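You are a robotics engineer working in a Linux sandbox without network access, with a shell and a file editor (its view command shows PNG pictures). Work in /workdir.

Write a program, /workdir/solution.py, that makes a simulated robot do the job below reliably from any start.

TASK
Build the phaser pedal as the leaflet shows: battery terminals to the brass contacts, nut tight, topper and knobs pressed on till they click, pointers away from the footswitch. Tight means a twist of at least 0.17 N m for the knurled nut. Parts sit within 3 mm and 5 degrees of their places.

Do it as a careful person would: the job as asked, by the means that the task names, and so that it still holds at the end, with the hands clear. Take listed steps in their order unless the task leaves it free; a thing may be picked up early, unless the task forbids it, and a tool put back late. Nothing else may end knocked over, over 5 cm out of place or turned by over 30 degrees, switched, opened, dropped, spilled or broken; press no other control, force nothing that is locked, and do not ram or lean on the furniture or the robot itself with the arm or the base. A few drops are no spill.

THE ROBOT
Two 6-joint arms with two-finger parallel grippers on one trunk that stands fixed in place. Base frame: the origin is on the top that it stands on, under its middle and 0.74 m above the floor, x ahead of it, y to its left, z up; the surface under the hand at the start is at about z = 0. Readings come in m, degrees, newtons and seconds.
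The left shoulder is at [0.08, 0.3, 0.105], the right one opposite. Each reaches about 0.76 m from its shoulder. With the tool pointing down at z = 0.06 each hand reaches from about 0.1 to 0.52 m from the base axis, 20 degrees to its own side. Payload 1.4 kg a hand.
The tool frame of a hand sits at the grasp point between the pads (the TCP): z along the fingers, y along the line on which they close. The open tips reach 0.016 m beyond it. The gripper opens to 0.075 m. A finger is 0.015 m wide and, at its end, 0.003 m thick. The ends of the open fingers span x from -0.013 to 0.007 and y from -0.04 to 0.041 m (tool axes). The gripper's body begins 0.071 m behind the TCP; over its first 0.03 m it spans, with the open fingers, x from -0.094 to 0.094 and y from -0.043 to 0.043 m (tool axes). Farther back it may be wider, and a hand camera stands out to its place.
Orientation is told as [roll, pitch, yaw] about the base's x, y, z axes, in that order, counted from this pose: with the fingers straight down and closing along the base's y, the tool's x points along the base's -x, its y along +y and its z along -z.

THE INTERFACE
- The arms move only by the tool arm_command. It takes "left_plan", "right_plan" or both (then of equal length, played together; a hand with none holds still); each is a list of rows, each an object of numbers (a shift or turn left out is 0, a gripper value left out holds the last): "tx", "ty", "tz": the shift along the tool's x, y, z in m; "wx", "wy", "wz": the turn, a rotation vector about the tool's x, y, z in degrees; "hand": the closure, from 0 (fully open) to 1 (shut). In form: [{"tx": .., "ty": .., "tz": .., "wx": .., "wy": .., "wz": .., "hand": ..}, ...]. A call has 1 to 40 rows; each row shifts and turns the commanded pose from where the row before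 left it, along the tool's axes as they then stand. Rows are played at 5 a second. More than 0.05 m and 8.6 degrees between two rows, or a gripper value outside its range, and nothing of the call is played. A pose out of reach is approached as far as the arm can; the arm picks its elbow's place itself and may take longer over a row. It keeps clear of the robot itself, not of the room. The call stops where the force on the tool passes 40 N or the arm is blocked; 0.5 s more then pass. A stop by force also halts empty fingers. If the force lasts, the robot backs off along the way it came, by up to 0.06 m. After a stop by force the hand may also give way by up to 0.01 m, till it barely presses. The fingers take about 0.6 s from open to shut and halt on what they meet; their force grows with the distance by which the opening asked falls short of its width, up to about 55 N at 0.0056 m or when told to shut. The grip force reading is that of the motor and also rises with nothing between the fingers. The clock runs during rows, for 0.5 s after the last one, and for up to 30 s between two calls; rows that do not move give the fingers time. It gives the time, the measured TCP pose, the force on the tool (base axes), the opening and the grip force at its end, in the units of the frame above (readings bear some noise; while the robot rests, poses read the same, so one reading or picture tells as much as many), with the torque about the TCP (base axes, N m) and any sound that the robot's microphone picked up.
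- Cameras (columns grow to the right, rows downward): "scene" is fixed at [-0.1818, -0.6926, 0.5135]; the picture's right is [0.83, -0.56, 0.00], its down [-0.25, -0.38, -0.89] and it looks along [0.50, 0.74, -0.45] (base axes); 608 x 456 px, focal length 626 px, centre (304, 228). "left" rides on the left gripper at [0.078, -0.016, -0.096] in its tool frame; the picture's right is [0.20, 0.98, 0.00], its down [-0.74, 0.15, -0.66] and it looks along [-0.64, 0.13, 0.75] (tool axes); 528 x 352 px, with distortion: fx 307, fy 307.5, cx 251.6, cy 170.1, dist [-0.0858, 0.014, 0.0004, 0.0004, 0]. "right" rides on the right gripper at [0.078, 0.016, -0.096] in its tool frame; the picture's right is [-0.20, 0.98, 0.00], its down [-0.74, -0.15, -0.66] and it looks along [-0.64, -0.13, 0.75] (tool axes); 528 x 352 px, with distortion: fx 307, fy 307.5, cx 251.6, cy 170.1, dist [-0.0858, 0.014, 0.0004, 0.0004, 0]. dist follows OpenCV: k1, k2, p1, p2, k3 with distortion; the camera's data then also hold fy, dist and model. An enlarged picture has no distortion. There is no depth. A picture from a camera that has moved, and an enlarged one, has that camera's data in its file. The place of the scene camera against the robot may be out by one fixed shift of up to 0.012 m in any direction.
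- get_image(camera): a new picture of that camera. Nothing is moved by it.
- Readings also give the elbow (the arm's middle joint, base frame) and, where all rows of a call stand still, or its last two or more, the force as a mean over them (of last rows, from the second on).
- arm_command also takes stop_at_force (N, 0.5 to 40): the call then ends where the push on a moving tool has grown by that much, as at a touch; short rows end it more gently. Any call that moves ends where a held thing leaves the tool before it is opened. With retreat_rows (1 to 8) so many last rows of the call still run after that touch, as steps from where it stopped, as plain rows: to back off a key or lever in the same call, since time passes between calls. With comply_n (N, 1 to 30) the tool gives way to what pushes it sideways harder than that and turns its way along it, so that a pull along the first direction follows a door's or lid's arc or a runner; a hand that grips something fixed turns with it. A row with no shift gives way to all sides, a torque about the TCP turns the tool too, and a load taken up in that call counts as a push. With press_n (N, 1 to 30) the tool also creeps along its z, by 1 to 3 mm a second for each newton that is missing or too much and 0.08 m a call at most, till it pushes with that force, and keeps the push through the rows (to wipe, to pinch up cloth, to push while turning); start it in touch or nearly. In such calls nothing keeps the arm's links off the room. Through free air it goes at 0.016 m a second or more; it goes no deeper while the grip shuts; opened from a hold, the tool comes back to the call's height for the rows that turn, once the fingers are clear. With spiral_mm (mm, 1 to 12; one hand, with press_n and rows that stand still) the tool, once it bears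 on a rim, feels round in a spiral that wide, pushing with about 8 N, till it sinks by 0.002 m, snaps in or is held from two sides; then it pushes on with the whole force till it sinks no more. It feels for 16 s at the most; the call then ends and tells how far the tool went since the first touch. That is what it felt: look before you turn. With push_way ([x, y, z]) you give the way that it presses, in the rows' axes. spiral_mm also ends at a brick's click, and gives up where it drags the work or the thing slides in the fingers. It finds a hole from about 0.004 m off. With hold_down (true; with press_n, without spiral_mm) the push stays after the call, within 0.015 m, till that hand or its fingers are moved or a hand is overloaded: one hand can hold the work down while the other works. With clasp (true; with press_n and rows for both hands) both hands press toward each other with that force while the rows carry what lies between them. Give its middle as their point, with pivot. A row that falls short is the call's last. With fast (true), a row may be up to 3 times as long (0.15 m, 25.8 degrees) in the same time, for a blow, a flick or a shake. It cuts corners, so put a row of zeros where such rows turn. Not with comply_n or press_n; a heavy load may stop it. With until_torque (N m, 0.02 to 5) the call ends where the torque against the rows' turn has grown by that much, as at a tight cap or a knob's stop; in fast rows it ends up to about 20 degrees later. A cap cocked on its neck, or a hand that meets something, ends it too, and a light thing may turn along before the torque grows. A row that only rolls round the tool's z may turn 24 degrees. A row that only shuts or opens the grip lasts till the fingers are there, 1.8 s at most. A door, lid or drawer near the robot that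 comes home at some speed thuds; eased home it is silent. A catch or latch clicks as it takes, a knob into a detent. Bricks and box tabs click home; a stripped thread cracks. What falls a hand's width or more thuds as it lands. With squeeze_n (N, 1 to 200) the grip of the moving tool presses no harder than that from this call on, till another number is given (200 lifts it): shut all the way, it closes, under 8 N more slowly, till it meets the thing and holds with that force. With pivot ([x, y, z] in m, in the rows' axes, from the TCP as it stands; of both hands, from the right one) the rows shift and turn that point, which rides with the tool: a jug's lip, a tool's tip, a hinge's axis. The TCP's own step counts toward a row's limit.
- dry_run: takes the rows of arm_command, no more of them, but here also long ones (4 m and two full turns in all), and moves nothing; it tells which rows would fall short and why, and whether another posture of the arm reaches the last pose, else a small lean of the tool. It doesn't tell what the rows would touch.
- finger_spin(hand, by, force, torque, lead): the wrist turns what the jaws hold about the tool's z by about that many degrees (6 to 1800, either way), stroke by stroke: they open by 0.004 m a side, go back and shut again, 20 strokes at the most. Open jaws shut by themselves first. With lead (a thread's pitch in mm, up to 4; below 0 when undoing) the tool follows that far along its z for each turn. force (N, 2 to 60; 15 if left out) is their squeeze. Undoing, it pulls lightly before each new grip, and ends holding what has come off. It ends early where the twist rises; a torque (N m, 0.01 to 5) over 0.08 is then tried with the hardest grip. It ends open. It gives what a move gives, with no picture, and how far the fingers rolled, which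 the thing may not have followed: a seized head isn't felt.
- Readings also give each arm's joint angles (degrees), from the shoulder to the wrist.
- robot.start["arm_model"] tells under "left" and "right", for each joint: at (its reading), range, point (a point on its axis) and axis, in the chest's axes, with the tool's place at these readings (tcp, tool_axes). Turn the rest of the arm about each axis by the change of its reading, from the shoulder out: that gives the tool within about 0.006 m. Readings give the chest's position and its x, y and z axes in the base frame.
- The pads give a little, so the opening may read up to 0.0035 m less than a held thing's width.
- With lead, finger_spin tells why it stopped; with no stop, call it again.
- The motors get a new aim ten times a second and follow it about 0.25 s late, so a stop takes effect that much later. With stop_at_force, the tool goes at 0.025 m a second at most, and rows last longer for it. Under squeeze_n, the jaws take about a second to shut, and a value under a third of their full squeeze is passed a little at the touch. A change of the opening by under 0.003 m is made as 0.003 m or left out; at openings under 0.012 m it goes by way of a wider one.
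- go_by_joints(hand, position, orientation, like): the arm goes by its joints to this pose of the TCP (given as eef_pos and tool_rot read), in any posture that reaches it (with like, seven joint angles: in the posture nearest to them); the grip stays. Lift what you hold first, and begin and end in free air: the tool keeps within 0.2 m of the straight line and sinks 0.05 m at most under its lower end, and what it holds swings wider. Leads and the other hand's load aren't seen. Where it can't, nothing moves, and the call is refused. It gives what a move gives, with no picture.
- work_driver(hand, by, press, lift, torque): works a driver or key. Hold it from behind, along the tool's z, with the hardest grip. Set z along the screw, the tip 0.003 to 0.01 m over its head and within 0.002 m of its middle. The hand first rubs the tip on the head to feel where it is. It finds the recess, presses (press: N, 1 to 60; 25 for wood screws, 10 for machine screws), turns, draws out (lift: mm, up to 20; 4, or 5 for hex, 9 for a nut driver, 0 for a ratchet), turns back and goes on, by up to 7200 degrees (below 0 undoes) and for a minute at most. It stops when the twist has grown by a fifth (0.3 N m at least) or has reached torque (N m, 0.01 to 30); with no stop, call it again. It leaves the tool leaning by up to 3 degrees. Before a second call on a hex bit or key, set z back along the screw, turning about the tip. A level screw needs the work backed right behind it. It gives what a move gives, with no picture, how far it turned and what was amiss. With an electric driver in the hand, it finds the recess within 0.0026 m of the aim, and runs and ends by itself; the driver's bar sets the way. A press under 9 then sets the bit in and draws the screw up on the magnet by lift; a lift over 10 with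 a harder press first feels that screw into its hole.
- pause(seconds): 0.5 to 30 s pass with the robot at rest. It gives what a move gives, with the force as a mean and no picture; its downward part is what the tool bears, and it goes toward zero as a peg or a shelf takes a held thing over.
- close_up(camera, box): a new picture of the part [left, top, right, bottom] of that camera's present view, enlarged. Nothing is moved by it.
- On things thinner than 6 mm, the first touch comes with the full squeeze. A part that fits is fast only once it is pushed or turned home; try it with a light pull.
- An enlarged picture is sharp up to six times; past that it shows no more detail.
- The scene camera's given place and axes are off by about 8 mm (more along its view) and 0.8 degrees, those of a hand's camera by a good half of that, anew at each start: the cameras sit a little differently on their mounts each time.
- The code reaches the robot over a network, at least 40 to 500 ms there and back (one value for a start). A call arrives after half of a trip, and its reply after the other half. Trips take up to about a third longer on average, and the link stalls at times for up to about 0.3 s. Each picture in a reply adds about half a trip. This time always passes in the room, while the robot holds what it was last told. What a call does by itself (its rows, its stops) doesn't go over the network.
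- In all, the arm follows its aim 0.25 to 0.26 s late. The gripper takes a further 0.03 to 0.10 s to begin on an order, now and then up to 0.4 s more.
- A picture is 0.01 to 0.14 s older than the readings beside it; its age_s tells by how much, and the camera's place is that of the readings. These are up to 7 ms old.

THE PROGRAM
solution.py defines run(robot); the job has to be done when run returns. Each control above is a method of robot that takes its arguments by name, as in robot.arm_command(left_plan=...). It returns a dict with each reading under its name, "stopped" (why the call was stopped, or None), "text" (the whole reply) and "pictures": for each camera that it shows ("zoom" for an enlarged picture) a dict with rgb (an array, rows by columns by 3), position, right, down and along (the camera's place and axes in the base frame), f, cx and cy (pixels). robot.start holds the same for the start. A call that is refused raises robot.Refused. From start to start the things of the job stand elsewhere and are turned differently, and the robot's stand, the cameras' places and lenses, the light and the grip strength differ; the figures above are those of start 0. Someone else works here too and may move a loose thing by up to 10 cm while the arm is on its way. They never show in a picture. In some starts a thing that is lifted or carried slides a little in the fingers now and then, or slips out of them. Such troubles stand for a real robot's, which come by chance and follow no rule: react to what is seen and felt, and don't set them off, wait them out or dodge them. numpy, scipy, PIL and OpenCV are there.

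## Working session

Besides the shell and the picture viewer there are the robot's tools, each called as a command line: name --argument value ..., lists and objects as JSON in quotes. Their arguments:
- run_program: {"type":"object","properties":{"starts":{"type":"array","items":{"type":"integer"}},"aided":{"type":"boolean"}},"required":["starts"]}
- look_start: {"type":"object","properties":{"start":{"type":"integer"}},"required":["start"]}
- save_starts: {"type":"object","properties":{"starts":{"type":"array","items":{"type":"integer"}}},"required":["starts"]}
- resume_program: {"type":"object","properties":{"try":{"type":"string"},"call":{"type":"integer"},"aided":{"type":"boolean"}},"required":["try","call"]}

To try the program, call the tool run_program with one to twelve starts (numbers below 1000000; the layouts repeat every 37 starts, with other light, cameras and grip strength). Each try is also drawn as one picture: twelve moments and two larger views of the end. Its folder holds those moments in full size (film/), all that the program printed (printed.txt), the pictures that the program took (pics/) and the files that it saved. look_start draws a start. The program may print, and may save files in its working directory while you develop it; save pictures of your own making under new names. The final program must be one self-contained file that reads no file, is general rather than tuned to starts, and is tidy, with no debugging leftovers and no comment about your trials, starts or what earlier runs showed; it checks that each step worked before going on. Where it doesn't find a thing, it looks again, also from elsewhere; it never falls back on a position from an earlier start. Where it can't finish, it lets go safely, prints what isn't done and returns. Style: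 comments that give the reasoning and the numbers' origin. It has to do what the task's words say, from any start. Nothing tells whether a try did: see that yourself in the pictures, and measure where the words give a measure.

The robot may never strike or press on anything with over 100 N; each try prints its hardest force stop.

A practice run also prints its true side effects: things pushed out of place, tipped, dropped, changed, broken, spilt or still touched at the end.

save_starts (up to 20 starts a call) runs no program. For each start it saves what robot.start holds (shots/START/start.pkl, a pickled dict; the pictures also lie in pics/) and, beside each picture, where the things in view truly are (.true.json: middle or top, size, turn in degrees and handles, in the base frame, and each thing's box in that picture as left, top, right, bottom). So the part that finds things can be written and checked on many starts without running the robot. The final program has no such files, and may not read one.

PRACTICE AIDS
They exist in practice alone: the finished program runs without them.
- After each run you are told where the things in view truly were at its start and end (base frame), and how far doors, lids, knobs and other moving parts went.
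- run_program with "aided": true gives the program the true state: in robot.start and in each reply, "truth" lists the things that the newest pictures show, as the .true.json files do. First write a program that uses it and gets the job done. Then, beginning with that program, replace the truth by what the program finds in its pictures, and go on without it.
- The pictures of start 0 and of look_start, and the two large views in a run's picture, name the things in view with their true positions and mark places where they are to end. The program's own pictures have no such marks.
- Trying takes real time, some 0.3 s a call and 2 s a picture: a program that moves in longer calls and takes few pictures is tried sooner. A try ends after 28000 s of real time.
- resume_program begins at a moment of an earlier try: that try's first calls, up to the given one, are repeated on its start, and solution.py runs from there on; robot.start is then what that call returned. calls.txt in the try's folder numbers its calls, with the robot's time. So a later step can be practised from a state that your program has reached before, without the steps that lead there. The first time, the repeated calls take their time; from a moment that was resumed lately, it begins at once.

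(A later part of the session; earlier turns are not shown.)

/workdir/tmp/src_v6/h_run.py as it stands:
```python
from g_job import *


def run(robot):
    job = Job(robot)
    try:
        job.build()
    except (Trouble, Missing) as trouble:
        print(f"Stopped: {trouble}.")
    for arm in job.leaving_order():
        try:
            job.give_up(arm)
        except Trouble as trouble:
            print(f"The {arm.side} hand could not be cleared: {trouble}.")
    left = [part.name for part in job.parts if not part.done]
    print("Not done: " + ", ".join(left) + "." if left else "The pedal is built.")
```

```bash
cd /workdir && ls && wc -l src/* && cat src/g_job.py
```

```text
ba0.py
build.py
fitgeo.py
lib0.py
models_p.py
mont.py
pics
runs
shots
solution.py
src
start0
tmp
   195 src/a_geom.py
   125 src/b_edges.py
   101 src/c_belief.py
   203 src/d_parts.py
   282 src/e_arm.py
   424 src/f_eyes.py
   648 src/g_job.py
    16 src/h_run.py
   105 src/z_dev.py
  2099 total
from f_eyes import *


# ---------------------------------------------------------------------------------------------
# The job.
# ---------------------------------------------------------------------------------------------

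CROSSING = 88.0     # the finished pedal is 73 mm tall, and after a long move a hand may hang 10 mm low
TRAY = 6.0          # the height of the trays' floors
UP = np.array([0.0, 0.0, 1.0])
CAMERA_BOX = rect(60, 100, -35, 35, -90)    # the front of a hand's camera, in the tool's axes
BRACKET = bracket_shape()
LEANS = range(-35, 36, 5)                   # leaning any more, the gripper's body comes too near the table


class Missing(Exception):
    """A thing was not found from any viewpoint, so that another try is of no use."""


@dataclass
class Grip:
    arm: Arm
    tool: np.ndarray        # the tool's pose in the part's axes
    width: float            # of the part between the pads
    spare: float            # by how much the fingers are wider as they come down round it

    def opening(self):
        return min(self.width + self.spare, WIDEST)


class Job:
    def __init__(self, robot):
        belief = Belief()
        left, right = self.arms = [Arm(robot, belief, side) for side in ("left", "right")]
        base = self.base = Thing(belief, "base", BASE)
        board = self.board = Thing(belief, "circuit board", BOARD, left, base, pose((BOARD_X, 0, STANDOFF_TOP)))
        self.shell = Thing(belief, "shell", SHELL, right, base, pose((0, 0, PLATE)))
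        self.nut = Thing(belief, "nut", NUT, right, base, pose((FOOTSWITCH_X, 0, PLATE + SHELL_HEIGHT)))
        knobs = [Thing(belief, name, kind, right, board, pose((x - BOARD_X, y, KNOB_FOOT - STANDOFF_TOP)))
                 for name, kind, (x, y) in zip(("black knob", "red knob", "cream knob"),
                                               (BLACK_KNOB, RED_KNOB, CREAM_KNOB), POTS)]
        # In the leaflet's order. Each part is fitted by the arm on whose side its tray stands.
        self.parts = [Thing(belief, "first jack", JACK, left, base, pose((*JACK_SEATS[0], PLATE))),
                      Thing(belief, "second jack", JACK, left, base, pose((*JACK_SEATS[1], PLATE), 180)),
                      Thing(belief, "battery", BATTERY, left, base, pose((*BATTERY_SEAT, PLATE))),
                      board, self.shell, self.nut,
                      Thing(belief, "topper", TOPPER, right, base, pose((FOOTSWITCH_X, 0, TOPPER_FOOT))), *knobs]
        self.eyes = Eyes(belief, self.arms, [base] + self.parts)
        self.turned = 0.0       # how far the nut has been turned down
        self.posts = {}         # for each arm, the place that it was to watch and the pose from which it did
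        self.failed = []        # tool poses of picks that went wrong, as on a tray's rim, which has no model

    def other(self, arm):
        return self.arms[arm is self.arms[0]]

    # -- Getting about ------------------------------------------------------------------------

    @staticmethod
    def aloft(arm, tool):
        """The pose over this one at which hand and load clear everything.
        Where the reach needs it, the hand leans outward, straightens up or turns a little."""
        low = [[0, 0, TIP]] if arm.load is None else apply(arm.load.local, arm.load.kind.shape.corners())
        outward = tool[:3, 3] - arm.points[0]
        axis = np.cross(outward, UP) / norm(outward[:2])
        straighten = gap(hand_pose(tool[:3, 3], yaw_of(tool)), tool)
        for turn, share, lean in product((0, 5, -5), (0, 0.3, 0.6, 1), range(0, 45, 3)):
            high = nudge(nudge(tool, share * straighten), np.r_[0, 0, 0, lean * axis + turn * UP])
            high = lifted(high, max(0, CROSSING - apply(high, low)[:, 2].min()))
            if arm.reaches(high, lifted(high, 10)):
                return high
        raise Trouble(f"the {arm.side} hand cannot reach over {tool[:2, 3].round()}")

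    def gets_to(self, arm, *tools):
        """Whether the arm can pass through these poses, if need be by way of the open space over its tray.
        Close to the shoulder, it would swing the camera into itself by rolling its wrist."""
        return arm.clears(*tools) or arm.clears(self.viewpoints(arm)[2], *tools)

    def travel(self, arm, tool, opening=None):
        """Goes straight up, then across to the pose over this one."""
        path, over_here = [self.aloft(arm, tool)], self.aloft(arm, arm.pose())
        rise = [over_here] * int(arm.pose()[2, 3] < over_here[2, 3] - 8)
        if not arm.clears(*rise, *path) and self.gets_to(arm, *path):
            path.insert(0, self.viewpoints(arm)[2])
        if rise and opening is not None:
            arm.go(rise.pop())      # the fingers move only once they are clear
        arm.go(*rise, *path, opening=opening)

    def leaving_order(self):
        """The hand that has come farther across is in the other's way, so it leaves first."""
        return sorted(self.arms, key=lambda arm: arm.sign * arm.pose()[1, 3])

    def withdraw(self):
        for arm in self.leaving_order():
            self.travel(arm, self.viewpoints(arm)[0])

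    @staticmethod
    def post_for(arm, target):
        """A pose aside, from which the camera sees a place just past the tips of the open fingers.
        From 430 mm it sees a quarter of a millimetre, and leaves the working hand 50 mm or more of room."""
        eye = arm.told_mount[:3, 3]
        ray = unit((TIP + 8) * UP - eye)
        for distance, pitch, swing, roll in product((430, 380, 340), (-28, -20), (12, 0, 24, -12),
                                                    (0, 20, -20, 35, -35)):
            tool = hand_pose((0, 0, 0), arm.swing_to(target) + swing * arm.sign, pitch)
            tool = tool @ nudge(np.eye(4), np.r_[0, 0, 0, roll * ray])
            tool[:3, 3] = target - apply(tool, eye + distance * ray)
            # It keeps away from its own shoulder and from the mast between the shoulders.
            if (norm(tool[:2, 3] - arm.points[0, :2]) > 110 and norm(tool[:2, 3]) > 140
                    and arm.reaches(tool, lifted(tool, 10))):
                trace(f'  standby {distance} {pitch} {swing} {roll} {tool[:3, 3]}')   #DEV
                return tool
        return hand_pose((170, arm.sign * 340, 150))        # out of the way, at least

    def stand_by(self, arm):
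        """The idle hand watches the pedal from another side. It keeps its post, where its errors are known by now."""
        target = self.base.pose()[:3, 3] + 40 * UP
        if arm not in self.posts or norm(target - self.posts[arm][0]) > 15:
            self.posts[arm] = target, self.post_for(arm, target)
        post = self.posts[arm][1]
        if norm(gap(post, arm.pose())) > 30 or arm.opening < WIDEST - 5:
            self.travel(arm, post, WIDEST)

    # -- Finding things -----------------------------------------------------------------------

    @staticmethod
    def viewpoints(arm):
        """Over the arm's own tray first, then over the middle of the table, then round about."""
        s = arm.sign
        return [hand_pose(place, yaw, -3) for place, yaw in (
            ((180, s * 215, 155), 0), ((200, s * 60 - 30, 145), -s * 50), ((240, s * 200, 145), s * 5),
            ((190, s * 290, 150), -s * 25), ((190, s * 130, 145), s * 25), ((200, s * 10, 135), -s * 10),
            ((290, s * 120, 140), -s * 35), ((170, s * 340, 150), s * 10), ((300, s * 300, 140), -s * 15),
            ((300, s * 200, 145), -s * 100))]

    def look_round(self, arm, wanted):
        """Takes a wide picture, checks the loose things in it and searches it for the wanted ones."""
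        picture = arm.picture()
        if arm.load is None:
            self.eyes.see_fingers(arm, picture)
        for thing in self.eyes.things:
            if thing.found and thing.parent is None and self.eyes.see(picture, thing) is False:
                if thing is not self.base and self.eyes.look(arm, thing)[0] is False:
                    thing.lose()
        missing = [thing for thing in wanted if not (thing.found or self.search(arm, picture, thing))]
        # A small pale part may be lost in the wide view; it is sought again in an enlargement round its neighbours.
        small = [thing for thing in missing if thing.kind.patch < 20 and thing.arm is arm]
        places = np.array([thing.pose()[:3, 3] for thing in self.loose(arm) if thing.found])
        if small and len(places) and picture.inside(picture.project(arm.camera.pose(), places)[0]).all():
            picture = arm.picture(arm.box_round(places, 45))
            for thing in small:
                self.search(arm, picture, thing)

    def search(self, arm, picture, thing):
        """As Eyes.search, but the base is sought as the pedal now looks, with all that has been fitted to it."""
        fitted = [part for part in self.parts if part.parent is thing]
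        if not fitted:
            return self.eyes.search(arm, picture, thing)
        shape = Shape().add(BASE.shape, np.eye(4))
        for part in fitted:
            shape.add(part.kind.shape, part.local)
            part.found = False
        thing.kind = replace(BASE, shape=shape)
        if self.shell in fitted:
            thing.kind = replace(thing.kind, colour=SHELL.colour, patch=SHELL.patch, mark=SHELL.mark + PLATE * UP)
        try:
            return self.eyes.search(arm, picture, thing)
        finally:
            thing.kind = BASE
            for part in fitted:
                part.found = True

    def survey(self):
        """Each hand looks over its tray, then at the base, which ties the two arms' errors together."""
        for arm in self.arms:
            # The leaflet and other things stand close ahead of the hands, so they draw straight back first.
            arm.go(hand_pose((330, arm.sign * 290, 130)), self.viewpoints(arm)[0])
            self.look_round(arm, self.loose(arm))
            arm.go(self.viewpoints(arm)[1])
            self.look_round(arm, [self.base] + self.loose(arm))
            if arm is self.arms[0]:
                arm.go(self.viewpoints(arm)[2])
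                self.look_round(arm, [self.base] + self.loose(arm))
        # The jacks are alike. One has to be turned half round, which folds the arm too far close to its shoulder.
        first, second = jacks = self.parts[:2]
        ways = [norm(jack.pose()[:3, 3] - jack.arm.points[0]) for jack in jacks]
        if first.found and second.found and ways[1] < ways[0]:
            first.seat, second.seat = second.seat, first.seat

    def loose(self, arm):
        """The parts that an arm has still to fetch; the large ones first, as they may hide the small."""
        return sorted((part for part in self.parts if part.arm is arm and part.parent is None),
                      key=lambda part: -part.kind.patch)

    def find(self, thing, arm):
        """Searches for a thing round where it was last, then from one viewpoint after another."""
        for seeker in (arm, self.other(arm)):
            if not thing.fallen and self.search(seeker, seeker.picture(), thing):
                return
        for seeker in (arm, self.other(arm)):
            self.withdraw()
            for count, view in enumerate(self.views_of(seeker, thing) + self.viewpoints(seeker)):
                self.travel(seeker, view, WIDEST if seeker.load is None else None)
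                self.look_round(seeker, [thing])
                if thing.found:
                    return
                # A part that a few views do not show standing may have been knocked over.
                thing.fallen = thing.fallen or (count > 2 and thing is not self.base)
        raise Missing(f"the {thing.name} is nowhere to be seen")

    def views_of(self, arm, thing):
        """Tool poses from which the camera looks down on where a thing was, from three sides."""
        if thing.last is None:
            return []
        place = thing.last[:2, 3]
        views = [hand_pose((*place, 125), arm.swing_to(place) + swing, -8) @ pose((30, 0, 0)) for swing in (0, 70, -70)]
        return [view for view in views if self.gets_to(arm, lifted(view, 10), view)]

    def watch(self, thing):
        """Both cameras look at a part and at the pedal round its seat. Returns the step from the seat to the part."""
        pedal = [part for part in (self.shell, self.board) if part.done] + [self.base]
        points = np.vstack([thing.corners(), apply(thing.goal(), np.vstack([rect(-35, 35, -30, 30, 0),
                                                                            thing.kind.shape.corners()]))])
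        # The board hides most of the base from its own hand's camera, which would take one edge for another
        # if the other camera had not narrowed things down first.
        first = self.other(thing.arm) if thing is self.board else thing.arm
        seen = [self.eyes.look(arm, *pedal, thing, round_about=points) for arm in (first, self.other(first))]
        trace(f"  watch {thing.name}: miss {thing.miss()} doubt {np.sqrt(np.diag(thing.doubt_from(thing.on)))}")   #DEV
        if not any(any(each[:-1]) for each in seen):
            self.base.lose()
            raise Trouble("the pedal is no longer where it was")
        if not any(each[-1] for each in seen):
            if thing.arm.load is not thing:
                thing.lose(fallen=True)
            raise Trouble(f"the {thing.name} is not where it should be")
        return thing.miss()

    # -- Picking up ---------------------------------------------------------------------------

    def lands_on_others(self, thing, shape, at, margin):
        """Whether a shape that comes straight down to this pose meets a corner of any part but this one."""
        return any(shape.shades(at, apply(other.pose(), np.vstack(other.kind.shape.solids)), margin, -1)
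                   for other in self.eyes.others(thing))

    def room_for(self, thing, tool, opening, margin):
        """Whether the open hand can come straight down to this pose without meeting another part."""
        hand = gripper_shape(opening)
        levels = np.vstack([np.linspace(solid[:4], solid[4:], 5) for solid in hand.solids])
        points = apply(tool, np.linspace(levels, np.roll(levels, 1, 1), 4, endpoint=False).reshape(-1, 3))
        # The leaflet's foot is some 180 mm beyond the pedal's middle, and it leans back by 35 degrees.
        reach = np.vstack([points, apply(tool, CAMERA_BOX)]) @ (1, 0, -0.7)
        others = self.eyes.others(thing)
        return not (reach.max() > self.base.home[0, 3] + 160
                    or any(other.kind.shape.shades(other.pose(), points, margin, 1) for other in others)
                    or any(self.lands_on_others(thing, shape, tool, margin) for shape in (hand, BRACKET)))
< truncated lines 279-397 >
...oses.append((abs(off) + 10 * rank, at))
        return [at for _, at in sorted(poses, key=lambda each: each[0])]

    def can_leave(self, thing, grip, at):
        """Whether hand and part can come down to this pose of the part, with no other part beneath."""
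        tool = at @ grip.tool
        return (tilt_of(tool @ DOWN) < LEANS[-1] + 3 and not self.lands_on_others(thing, thing.kind.shape, at, 4.0)
                and self.can_take(thing, grip, at) and self.gets_to(grip.arm, tool))

    def pinch_grips(self, thing, tool, width):
        """The grips of either hand that can take a part with the fingertips at this pose in it, or a little past."""
        at = thing.pose()
        floor = apply(at, np.vstack(thing.kind.shape.solids))[:, 2].min()
        past = min(5, apply(at @ tool, rect(-3.4, 7.6, 0, 0, 0))[:, 2].min() - floor - 1)
        grips = [Grip(arm, tool @ pose((0, 0, past - TIP)), width, spare)
                 for arm, spare in product((thing.arm, self.other(thing.arm)), (14, 7))]
        return [grip for grip in grips if self.can_take(thing, grip, at)
                and self.gets_to(grip.arm, lifted(at @ grip.tool, 35), at @ grip.tool)]

    def shift_for(self, thing):
        """The grip with which to shift a part. Leaning 35 degrees one way and then the other, a hand rolls it by 70;
        it topples the rest of the way by itself. So a part that is upside down is first laid on its side."""
        at, ways = thing.pose(), []
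        for (heading, middle, width), flip, turn in product(thing.kind.pinches, (0, 180), range(-180, 180, 5)):
            tool = hand_pose(middle, heading + flip, turn)
            take_lean, askew = tilt_of(at @ tool @ DOWN), abs((at @ tool)[2, 1])
            for lean in LEANS if take_lean < LEANS[-1] + 3 else ():
                left = self.landing(thing.kind, tool, lean)
                if 90 * (left // 100) < tilt_of(at) + 30:
                    ways.append((left + 0.7 * max(take_lean, abs(lean)) + 100 * askew, tool, width, lean))
        grips = {}
        for _, tool, width, lean in sorted(ways, key=lambda way: way[0]):
            if id(tool) not in grips:
                grips[id(tool)] = self.pinch_grips(thing, tool, width)
            for grip in grips[id(tool)]:
                if any(self.can_leave(thing, grip, leave) for leave in self.set_downs(thing, grip, lean)):
                    trace(f"  shift {thing.name} by {grip.arm.side} w{width} leans {tilt_of(at @ tool @ DOWN):.0f} {lean} landing {self.landing(thing.kind, tool, lean):.0f}")   #DEV
                    return grip
        # A fresh look may show it otherwise, and what went wrong once may work then.
        thing.lose()
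        self.failed.clear()
        raise Trouble(f"no hand can take the {thing.name} as it lies")

    def shift(self, thing):
        if tilt_of(thing.pose()) < 10:
            thing.awkward.append(thing.pose())
        self.withdraw()
        grip = self.shift_for(thing)
        self.fetch(thing, grip)
        self.set_down(grip.arm)

    def leave_for(self, thing, grip):
        """The pose in which to leave a part that is held so: on its tray, and as near upright as it gets."""
        leans = sorted(LEANS, key=lambda lean: self.landing(thing.kind, grip.tool, lean) + 0.7 * abs(lean))
        ways = [at for lean in leans for at in self.set_downs(thing, grip, lean)]
        # The place where it was first seen is the best, unless a part has had to be shifted from there.
        fresh = all(norm(gap(at, thing.home)) > 25 for at in thing.awkward + [thing.pose()])
        ways.insert(0 if fresh else len(ways), thing.home)
        for at in ways:
            if self.can_leave(thing, grip, at):
                trace(f"  set down {thing.name} at {at[:3, 3]} t{tilt_of(at):.0f} y{yaw_of(at):.0f} lean {tilt_of(at @ grip.tool @ DOWN):.0f}")   #DEV
                return at
        raise Trouble(f"there is no place to set the {thing.name} down")

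    def set_down(self, arm):
        """Touches the held part down with a light push and lets go. It will be looked for afresh."""
        thing = arm.load
        at = self.leave_for(thing, Grip(arm, inv(thing.local), arm.load_width, 7))
        tool = at @ inv(thing.local)
        self.travel(arm, tool)
        self.eyes.look(arm, thing)
        # It may have slid in the fingers on the way.
        points = np.vstack(thing.kind.shape.solids)
        tool = lifted(tool, apply(at, points)[:, 2].min() - apply(tool @ thing.local, points)[:, 2].min())
        arm.go(lifted(tool, 10), pace=15)
        arm.press(tool, 3, pace=2.5)
        self.let_go(arm, None)
        thing.lose(fallen=True)
        arm.go(self.aloft(arm, arm.pose()))

    # -- Fitting ------------------------------------------------------------------------------

    @staticmethod
    def holding(thing, height, aside=(0, 0)):
        """The tool pose that holds a part this high over its seat, and so far aside."""
        return lifted(thing.on.pose() @ pose((*aside, 0)) @ thing.seat, height) @ inv(thing.local)

    def line_up(self, thing, aside):
        """Brings a held part to just over its seat, correcting on the way down so that no joint has to reverse."""
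        arm, entry = thing.arm, thing.kind.entry
        for height in (13, 6, 4, 3.5, 3.5, None):
            miss = self.watch(thing)
            # The chamfers of pockets, pins and shafts lead in what is off by a millimetre.
            if height is None or (miss[2] < entry + 7 and norm(miss[:2] - aside) < 0.9):
                return
            arm.go(self.holding(thing, entry + height, aside), pace=15)

    def unsettle(self, thing):
        """After a push, the pedal and the part in the fingers may have given; board and shell have some play, too."""
        for each in (self.base, self.board, self.shell):
            if each is self.base or each.done:
                each.loosen([0.4, 0.4, 0, 0, 0, 0.3])
        thing.loosen([0.3, 0.3, 0.4, 0.7, 0.7, 0.7])

    def insert(self, thing):
        """Lowers a held part into its seat with a light push. Where it lands on a rim it is lifted and aimed anew."""
        arm, kind = thing.arm, thing.kind
        self.travel(arm, self.holding(thing, kind.entry + 12))
        aside, caught = np.zeros(2), []
        for _ in range(6):
            self.line_up(thing, aside)
            # In stages of 7 mm, so that a part that is caught meets 3 N more at most.
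            stages = int(np.ceil((kind.entry - kind.rest) / 7))
            for height in np.linspace(kind.entry, kind.rest, stages + 1)[1:]:
                arm.run(arm.route([self.holding(thing, height, aside)], 2.5))
                trace(f"  lowered {thing.name} to {height:.1f}: {thing.miss()} F {arm.push}")   #DEV
                if thing.miss()[2] > height + 4:
                    break
            else:
                arm.press(self.holding(thing, kind.rest, aside), 6)
            self.unsettle(thing)
            miss = self.watch(thing)
            # The fingertips may land on a pocket's wall first; a part that is level drops the rest of the way.
            if miss[2] < kind.rest + (3.0 if kind.rest == 0 and norm(miss[3:5]) < 3 else 1.5):
                return
            trace(f" {thing.name} caught at {thing.miss()}")   #DEV
            # The pictures may be out by half a millimetre or more: the aim moves off where it seemed in line but stuck.
            caught.append(miss[:2])
            aside = max([np.zeros(2), *ring(0, 0, 0, 0.8, 8)[:, :2]],
                        key=lambda aim: min(1.5, *np.linalg.norm(caught - aim, axis=1)) - norm(aim) / 2)
            arm.go(self.holding(thing, kind.entry + 10, aside), pace=10)
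        # It gets a fresh grip, and the pedal a fresh search: shoved along its length, it still matches in part.
        self.set_down(arm)
        self.base.lose()
        raise Trouble(f"the {thing.name} will not go into its seat")

    def snap(self, thing):
        """Presses harder step by step till the part clicks."""
        arm = thing.arm
        arm.heard.clear()
        for force in (12, 16, 19, 22, 25):
            arm.press(self.holding(thing, thing.miss()[2]), force)
            trace(f"  press {force}: F {arm.push} {thing.miss()} {arm.heard}")   #DEV
            if any("snap" in sound or "click" in sound for sound in arm.heard):
                return self.unsettle(thing)
        raise Trouble(f"the {thing.name} did not click")

    def over_nut(self, heading):
        """The fingertips just above the nut's foot, and so far above the shell that they cannot drag on it."""
        height = max(self.nut.miss()[2] + 1, 5)
        return hand_pose(self.nut.goal()[:3, 3] + (height + TIP) * UP, heading)

    def tighten(self):
        """Turns the nut down, stroke by stroke, till the wrist feels about twice the twist that is asked for."""
        nut, arm = self.nut, self.nut.arm
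        if abs(arm.opening - 40) > 3:
            arm.relax(40)
        if norm(gap(self.over_nut(0), arm.pose())[:3]) > 15:
            self.travel(arm, self.over_nut(0), 40)
            self.watch(nut)
            arm.go(lifted(self.over_nut(0), 20), pace=15)
        for _ in range(18):     # 6.4 mm of thread of 1 mm pitch take 11 strokes of 210 degrees
            # The wrist rolls 118 degrees either way from the heading of the arm itself.
            middle, heading = arm.swing_to(nut.pose()[:3, 3]), yaw_of(arm.pose())
            swing = [turn for turn in range(-115, 116, 5) if arm.reaches(self.over_nut(middle + turn))]
            if len(swing) < 12:
                raise Trouble("the hand has no room to turn the nut")
            start, sweep = middle + swing[-2], swing[-2] - swing[1]
            arm.roll(self.over_nut(heading), wrap(heading - middle) - swing[-2], 20)
            self.base.loosen([1, 1, 0, 0, 0, 1])
            lift = self.watch(nut)[2]
            if norm(gap(arm.pose(), self.over_nut(start))[:3]) > 2.5:
                arm.go(self.over_nut(start), pace=10)
            arm.stay(opening=0, squeeze_n=200)
            if abs(arm.opening - NUT_WIDTH) > 4:
                raise Trouble("the fingers did not close on the nut")
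            turned, twists = self.stroke(self.over_nut(start), sweep, lift)
            trace(f"  stroke from {lift:.2f}: {turned:.0f} of {sweep} {np.array(twists)}")   #DEV
            nut.put(self.base, pose(nut.seat[:3, 3] + (lift - turned / 360) * UP, yaw_of(nut.local) - turned),
                    [0.3, 0.3, 0.3, 0.5, 0.5, 4])
            arm.relax(40)
            if len(twists) > 1 and np.mean(twists[-2:]) > 0.27:
                return
        raise Trouble("the nut does not get tight")

    def stroke(self, begin, sweep, lift):
        """Turns the gripped nut clockwise. Returns how far, and the twists that were read once it began to bind."""
        arm, turned, twists = self.nut.arm, 0.0, []
        # It runs free for six turns, till it is seen on the shell. What surely is free is done in one go.
        free = min(sweep, 5.5 * 360 - self.turned, 360 * (lift - 0.4))
        if free > 30:
            arm.roll(begin, free, 20, 5)
            turned = free
        # The twist rises by 0.02 N m a degree at most. A push of 16 N keeps the pedal from turning along below 0.5 N m.
        while turned < sweep - 5 and len(twists) < 5 and not (len(twists) > 1 and twists[-1] > 0.36):
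            step = min(sweep - turned, 20 if arm.twist < 0.12 else 6)
            arm.press(begin @ pose(yaw=turned + step), 16, pace=6)
            turned += step
            trace(f"   turn {turned:.0f} M {arm.twist} F {arm.push} w {arm.opening:.1f}")   #DEV
            if arm.twist > 0.2:
                twists.append(arm.twist)
        self.turned += turned
        return turned, twists

    def let_go(self, arm, parent):
        """Eases the push and opens the fingers a little."""
        thing, arm.load = arm.load, None
        thing.hand_to(parent, [0.5, 0.5, 1, 1.5, 1.5, 1.5])
        arm.relax(40 if thing is self.nut else min(arm.load_width + 8, WIDEST))

    @staticmethod
    def seated(thing):
        """The task allows 3 mm and 5 degrees. Nut and topper may be turned any way."""
        miss = thing.miss()
        turn = tilt_of(inv(thing.goal()) @ thing.pose()) if thing.kind in (NUT, TOPPER) else norm(miss[3:])
        return norm(miss[:2]) < 2.5 and abs(miss[2]) < 1.5 and turn < 4

    def fit(self, thing):
        """Takes a part from wherever it has got to into its seat, and checks it there with the hand lifted off."""
        arm, kind = thing.arm, thing.kind
        for each in (self.base, thing):
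            if not each.found:
                self.find(each, self.other(arm) if arm.load else arm)
        thing.fast = thing.fast and norm(thing.miss()[:2]) < 5
        if thing.parent is None and (thing.fast or (self.seated(thing) and not kind.snaps and kind is not NUT)):
            thing.hand_to(self.base, np.zeros(6))       # it has fallen into its seat, or was only lost from view
        elif not thing.fast:
            self.stand_by(self.other(arm))
            if arm.load is None:
                grip = self.grip_for(thing)
                if grip is None:
                    return self.shift(thing)
                self.fetch(thing, grip)
            self.insert(thing)
            checkpoint(self, "in " + thing.name)   #DEV
            if kind.snaps:
                self.snap(thing)
            thing.fast = kind.snaps or kind is NUT
            self.let_go(arm, self.base)
        self.stand_by(self.other(arm))
        if kind is NUT:
            self.tighten()
        arm.go(self.aloft(arm, arm.pose()))
        self.base.loosen([1, 1, 0, 0, 0, 1])
        self.watch(thing)
        if not self.seated(thing):
            raise Trouble(f"the {thing.name} is not in its seat")
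        thing.done = True
        trace(f" done {thing.name} {thing.miss()}")   #DEV
        checkpoint(self, "done " + thing.name)   #DEV

    def give_up(self, arm):
        """Sets a held part down, and lifts the hand clear."""
        if arm.load is not None:
            self.set_down(arm)
        elif arm.opening < 30:
            arm.relax(30)
        self.travel(arm, self.viewpoints(arm)[0])

    def build(self):
        self.survey()
        for part in self.parts:
            for _ in range(20):
                try:
                    # A part that is still held gets a fresh grip, unless it was the pedal that had moved.
                    for arm in self.arms:
                        if arm.load is not None and self.base.found:
                            self.give_up(arm)
                    if not part.done:
                        self.fit(part)
                except Trouble as trouble:
                    print(f"Trying again: {trouble}.")
                    trace(f"  TROUBLE {trouble}")   #DEV
                    checkpoint(self, "trouble " + part.name)   #DEV
            if not (part.done or part.fast):
                return
```

```bash
cd /workdir && cat src/e_arm.py && cat src/h_run.py && cat build.py
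```

```text
from b_edges import *
from c_belief import *


# ---------------------------------------------------------------------------------------------
# The arms.
# ---------------------------------------------------------------------------------------------

class Trouble(Exception):
    """A step could not be done."""


def camera_pose(data):
    out = pose(1000 * np.array(data["position"]))
    out[:3, :3] = Rotation.from_matrix(np.c_[data["right"], data["down"], data["along"]]).as_matrix()
    return out


WIDEST = 75.0       # the gripper's opening
TIP = 16.0          # how far the fingertips reach beyond the TCP


class Arm(Uncertain):
    """One arm. Its true pose is its reading, corrected by six joint offsets and by the momentary slack."""

    JOINTS = [0, 1, 3, 4, 5, 6]     # the third of the seven readings is not a joint
    # Friction lets each joint rest about this far (degrees) behind its aim, either way.
    PLAY = np.array([0.13, 0.25, 0.25, 0.22, 0.20, 0.15])
    # The joints act as springs of 80 and 10 N m a radian: their lag against the force read under a steady push.
    STIFFNESS = np.radians([80, 80, 80, 10, 10, 10])
    # What constant offsets leave unexplained: backlash and bending, which change as the arm moves.
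    SLACK = np.array([0.9, 0.9, 0.9, 0.25, 0.25, 0.25])
    TOUCH = 5.0     # newtons; in free air, friction alone reads as an upward push of up to 4

    def __init__(self, robot, belief, side):
        self.robot, self.belief, self.side = robot, belief, side
        self.sign = 1 if side == "left" else -1
        start = robot.start
        model, chest = start["arm_model"][side], 1000 * np.array(start["chest position"])
        self.zero = np.array(model["at"])[self.JOINTS]
        self.range = np.array(model["range"])[self.JOINTS]
        self.points = chest + 1000 * np.array(model["point"])[self.JOINTS]
        axes = np.array(model["axis"])[self.JOINTS]
        self.axes = axes / np.linalg.norm(axes, axis=1, keepdims=True)
        self.home = pose(chest + 1000 * np.array(model["tcp"]))
        self.home[:3, :3] = Rotation.from_matrix(np.array(model["tool_axes"]).T).as_matrix()

        # The tool is said to lie 2 to 6 degrees from its reading: about 2 degrees a joint.
        self.offsets, self.slack = np.zeros(6), np.zeros(6)
        self.offset_slot = belief.claim(np.full(6, 2.0), self.correct_offsets)
        self.slack_slot = belief.claim(self.SLACK, self.correct_slack)
        self.q = self.zero
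        self.take(start)
        self.aim = self.q
        self.load, self.load_width, self.heard = None, 0.0, []

        self.lens = start["pictures"][side]
        self.told_mount = inv(self.chain(self.q)[0]) @ camera_pose(self.lens)
        self.camera = Frame(belief, self, self.told_mount, [6, 6, 6, 0.6, 0.6, 0.6])

    def correct_offsets(self, step):
        self.offsets = self.offsets + step

    def correct_slack(self, step):
        self.slack = self.slack + step

    def chain(self, q):
        """The tool's pose at these joint angles, and how it moves per degree of each joint."""
        link, points, axes = np.eye(4), [], []
        for point, axis, angle in zip(self.points, self.axes, np.radians(q - self.zero)):
            points.append(apply(link, point))
            axes.append(link[:3, :3] @ axis)
            turn = np.eye(4)
            turn[:3, :3] = cv2.Rodrigues(axis * angle)[0]
            turn[:3, 3] = point - turn[:3, :3] @ point
            link = link @ turn
        tool = link @ self.home
        return tool, np.c_[np.radians(np.cross(axes, tool[:3, 3] - points)), axes].T

    def solve(self, tool, q):
        """The joint angles near q that give this pose, and how far they miss it."""
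        for _ in range(40):
            now, rates = self.chain(q)
            miss = gap(tool, now)
            if norm(miss) < 1e-3:
                break
            step = np.linalg.solve(rates.T @ rates + 1e-3 * np.eye(6), rates.T @ miss)
            q = q + step * min(1, 20 / np.abs(step).max())
        return wrap(q), norm(miss)

    def pose(self):
        return nudge(self.chain(self.q + self.offsets)[0], self.slack)

    def rates(self):
        out = np.zeros((6, len(self.belief.cov)))
        out[:, self.offset_slot] = self.chain(self.q + self.offsets)[1]
        out[:, self.slack_slot] = np.eye(6)
        return out

    def swing_to(self, place):
        """The heading from the shoulder to a place."""
        x, y = place[:2] - self.points[0, :2]
        return np.degrees(np.arctan2(y, x))

    def joints_for(self, tool, margin=0.0):
        """The joint readings at which the tool truly has this pose; None where it is out of reach."""
        # The search starts from the rest posture, swung toward the goal with the wrist rolled to suit.
        swing = self.swing_to(tool[:3, 3])
        guess = np.r_[-self.sign * swing, self.zero[1:5], self.sign * wrap(yaw_of(tool) - swing)]
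        q, miss = self.solve(nudge(tool, -self.slack), guess)
        q = q - self.offsets
        inside = np.all((q > self.range[:, 0] + margin) & (q < self.range[:, 1] - margin))
        return q if miss < 0.1 and inside else None

    def reaches(self, *tools):
        """Plans keep two degrees from the joints' ends, for the corrections that later pictures bring."""
        return all(self.joints_for(tool, 2.0) is not None for tool in tools)

    def take(self, reply):
        """Takes in the readings. The farther the arm has moved, the less holds of its slack."""
        roll, pitch, yaw = reply[self.side + "_tool_rot"]
        q = self.solve(hand_pose(1000 * np.array(reply[self.side + "_eef_pos"]), yaw, pitch, roll),
                       np.array(reply[self.side + "_joint angles"])[self.JOINTS])[0]
        self.forget(np.exp(-(8 + np.abs(q - self.q).sum()) / 150))      # the 8 stands for the reading's own noise
        self.q = q
        self.opening = 1000 * reply[self.side + "_gripper_width"]
        self.push, self.twist = reply[self.side + "_force"][2], reply[self.side + "_moment"][2]

    def forget(self, kept):
        self.slack = self.slack * kept
        self.belief.fade(self.slack_slot, kept, self.SLACK * np.sqrt(1 - kept ** 2))

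    def span(self):
        """The true gap between the fingers; on a load the pads give, and it reads less."""
        return self.opening if self.load is None else max(self.opening, self.load_width)

    def box_round(self, points, margin):
        """The box of the camera's view that holds these points with a margin (mm) round them."""
        lens, size = self.lens, np.array(self.lens["rgb"].shape[1::-1])
        local = apply(inv(self.camera.pose()), points)
        if local[:, 2].min() < 30:
            return None
        flat = np.clip(local[:, :2] / local[:, 2:], -1.3, 1.3)
        flat = flat * (1 + lens["dist"][0] * (flat ** 2).sum(1, keepdims=True))
        pixels = lens["f"] * flat + (lens["cx"], lens["cy"])
        wanted = np.ptp(pixels, axis=0) + 2 * margin * lens["f"] / local[:, 2].mean()
        half = size / 2 * np.clip((wanted / size).max(), 1 / 5.5, 1)       # sharp up to six times
        middle = np.clip((pixels.min(0) + pixels.max(0)) / 2, half, size - half)
        return np.r_[middle - half, middle + half]

    def picture(self, box=None):
        """The hand camera's view, or a box of it, without distortion."""
        self.forget(0.99)       # even at rest the joints creep, by some tenths of a millimetre a minute
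        height, width = self.lens["rgb"].shape[:2]
        box = [0, 0, width, height] if box is None else [int(round(v)) for v in box]
        return Picture(self.call(self.robot.close_up, camera=self.side, box=box)["pictures"]["zoom"], self.camera)

    def rows(self, path):
        """One row for each set of joint aims. Rows count from the last aim, not from where the arm is."""
        rows, last = [], self.chain(self.aim)[0]
        for q in path:
            now = self.chain(q)[0]
            step = inv(last) @ now
            turn = Rotation.from_matrix(step[:3, :3]).as_rotvec(degrees=True)
            rows.append(dict(zip(("tx", "ty", "tz", "wx", "wy", "wz"), map(float, np.r_[step[:3, 3] / 1000, turn]))))
            last = now
        return rows

    def call(self, control, rows=None, **arguments):
        if rows is not None:
            arguments[self.side + "_plan"] = rows
        try:
            return control(**arguments)
        except self.robot.Refused as refusal:
            raise Trouble(f"a call for the {self.side} arm was refused ({refusal})") from refusal

    def clears(self, *tools):
        """Whether the arm can pass through these poses without meeting the robot's body; only the robot knows that."""
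        aims = [self.aim] + [self.joints_for(tool) for tool in tools]
        if any(q is None for q in aims):
            return False
        path = [q for a, b in zip(aims, aims[1:]) for q in np.linspace(a, b, 2 + int(np.abs(b - a).max() / 25))[1:]]
        text = self.call(self.robot.dry_run, self.rows(path))["text"]
        trace(f"   dry {text[:260]}")   #DEV
        return "fall short" not in text

    def play(self, path, opening=None, **options):
        rows = self.rows(path)
        if opening is not None:
            rows[0]["hand"] = float(np.clip(1 - opening / WIDEST, 0, 1))
        reply = self.call(self.robot.arm_command, rows, **options)
        self.take(reply)
        self.aim = self.q if reply["stopped"] else path[-1]
        self.heard += [line for line in reply["text"].splitlines() if line.startswith("heard")]
        # The pads give by 3.5 mm at most; fingers that have closed further than that have lost their hold.
        if self.load is not None and self.opening < self.load_width - 6:
            lost, self.load = self.load, None
            lost.lose(fallen=True)
            raise Trouble(f"the {lost.name} slipped out of the fingers")
        return reply

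    def run(self, path, opening=None, **options):
        """Plays a path of any length and comes to rest."""
        path = path + path[-1:]
        for first in range(0, len(path), 40):
            reply = self.play(path[first:first + 40], opening, **options)
            if reply["stopped"]:
                break
        return reply

    def stay(self, rows=1, opening=None, **options):
        return self.play([self.aim] * rows, opening, **options)

    def route(self, tools, pace):
        """Joint aims, one a row, through these true poses at no more than pace (mm a row)."""
        path, begin, last, lag = [], self.pose(), self.q, self.aim - self.q
        for tool in tools:
            end = self.joints_for(tool)
            if end is None:
                raise Trouble(f"the {self.side} hand cannot reach {tool[:3, 3].round()}")
            step = gap(tool, begin)
            # The aim leads each joint by its play, in the direction in which that joint has to go.
            moving = np.clip((end - last) / 0.15, -1, 1)
            lead = self.PLAY * moving + np.clip(lag, -self.PLAY, self.PLAY) * (1 - np.abs(moving))
            # A row may turn by 8.6 degrees; the eased middle of a leg is 1.3 times as fast as its mean.
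            rates = np.array([self.chain(q)[1] @ (end + lead - last - lag) for q in np.linspace(last, end, 5)])
            shift, turn = np.linalg.norm(rates.reshape(-1, 2, 3), axis=2).max(0)
            count = max(2, int(np.ceil(1.3 * max(shift / pace, turn / 7.8))))
            share = np.cumsum(np.minimum(np.sin(np.pi * (np.arange(count) + 0.5) / count), 0.7))
            for part in share / share[-1]:
                q = last + part * (end - last)
                # The TCP lies 44 mm off the wrist's axis; it keeps to a straight line, except in a wide swing.
                if norm(step[3:]) < 15 or norm(step[:3]) < 30:
                    midway = self.chain(q + self.offsets)[0]
                    midway[:3, 3] = begin[:3, 3] + part * step[:3] - self.slack[:3]
                    q = self.solve(midway, q + self.offsets)[0] - self.offsets
                path.append(q + lag + (lead - lag) * part)
            begin, last, lag = tool, end, lead
        return path

    def go(self, *tools, pace=35.0, opening=None, **options):
        """Moves through these true poses in free air."""
        reply = self.run(self.route(tools, pace), opening, **options)
        # Unless the hand has met something, more lag than friction explains is sag; the next move makes up for it.
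        if self.push < self.TOUCH:
            self.aim = self.q + np.clip(self.aim - self.q, -1.5 * self.PLAY, 1.5 * self.PLAY)
        if reply["stopped"] or "leant on" in reply["text"] or norm(gap(tools[-1], self.pose())[:3]) > 25:
            raise Trouble(f"the {self.side} hand was held up on its way")

    def bearing(self, q, force):
        """How far beyond q the joints must aim for the tool to push straight down, without leaning or sliding."""
        return -force * np.degrees(self.chain(q + self.offsets)[1][2]) / 1000 / self.STIFFNESS

    def press(self, tool, force, pace=5.0, **options):
        """Moves the aim at pace (mm a row) to where the tool would push that hard at this true pose."""
        q = self.joints_for(tool)
        if q is None:
            raise Trouble(f"the {self.side} hand cannot reach {tool[:3, 3].round()}")
        return self.ease(q + self.bearing(q, force), pace, **options)

    def ease(self, aim, pace, **options):
        way = norm(gap(self.chain(aim)[0], self.chain(self.aim)[0]))
        return self.run(list(np.linspace(self.aim, aim, 2 + int(way / pace)))[1:], **options)

    def relax(self, opening=None):
        """Takes the push off, and only then opens the fingers."""
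        if np.any(np.abs(self.aim - self.q) > 2 * self.PLAY):
            self.ease(self.q, 8.0)
        return self.stay(1, opening)

    def roll(self, begin, by, twirl, force=0.0, **options):
        """Turns the tool about its own axis from the true pose begin, at twirl degrees a row, pushing with a force."""
        count = int(np.ceil(abs(by) / twirl)) + 1
        share = np.cumsum(np.r_[0, 0.5, np.ones(count - 2), 0.5])
        aims = [self.joints_for(begin @ pose(yaw=turn)) for turn in by * share / share[-1]]
        if any(q is None for q in aims):
            raise Trouble(f"the {self.side} hand cannot turn that far")
        lead = self.PLAY * np.clip(np.gradient(aims, axis=0) / 0.05, -1, 1)
        path = np.array([q + ahead + self.bearing(q, force) for q, ahead in zip(aims, lead)])
        # What differs at the outset is made up over the first rows.
        path += np.outer(np.maximum(1 - np.arange(len(path)) / min(4, count), 0), self.aim - path[0])
        return self.run(list(path[1:]), fast=twirl > 8, **options)
from g_job import *


def run(robot):
    job = Job(robot)
    try:
        job.build()
    except Exception as trouble:        # whatever has gone wrong, the hands are still to let go and draw back
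        print(f"Stopped: {trouble}.")
    for arm in job.leaving_order():
        try:
            job.give_up(arm)
        except Trouble as trouble:
            print(f"The {arm.side} hand could not be cleared: {trouble}.")
    left = [part.name for part in job.parts if not part.done]
    print("Not done: " + ", ".join(left) + "." if left else "The pedal is built.")
import re,sys,glob
"""build.py EXP  -> dev build;  build.py final -> the finished program"""
final=sys.argv[1]=='final'
files=sorted(glob.glob('/workdir/src/[a-y]_*.py'))+([] if final else ['/workdir/src/z_dev.py',sys.argv[1]])
out=''
for f in files:
    s=open(f).read()
    s=re.sub(r'^from [a-z]_\w+ import \*\n','',s,flags=re.M)
    if final: s=re.sub(r'^.*#DEV\n','',s,flags=re.M)
    out+=s.strip('\n')+'\n\n\n'
open(sys.argv[2] if len(sys.argv)>2 else '/workdir/solution.py','w').write(out.rstrip('\n')+'\n')
```

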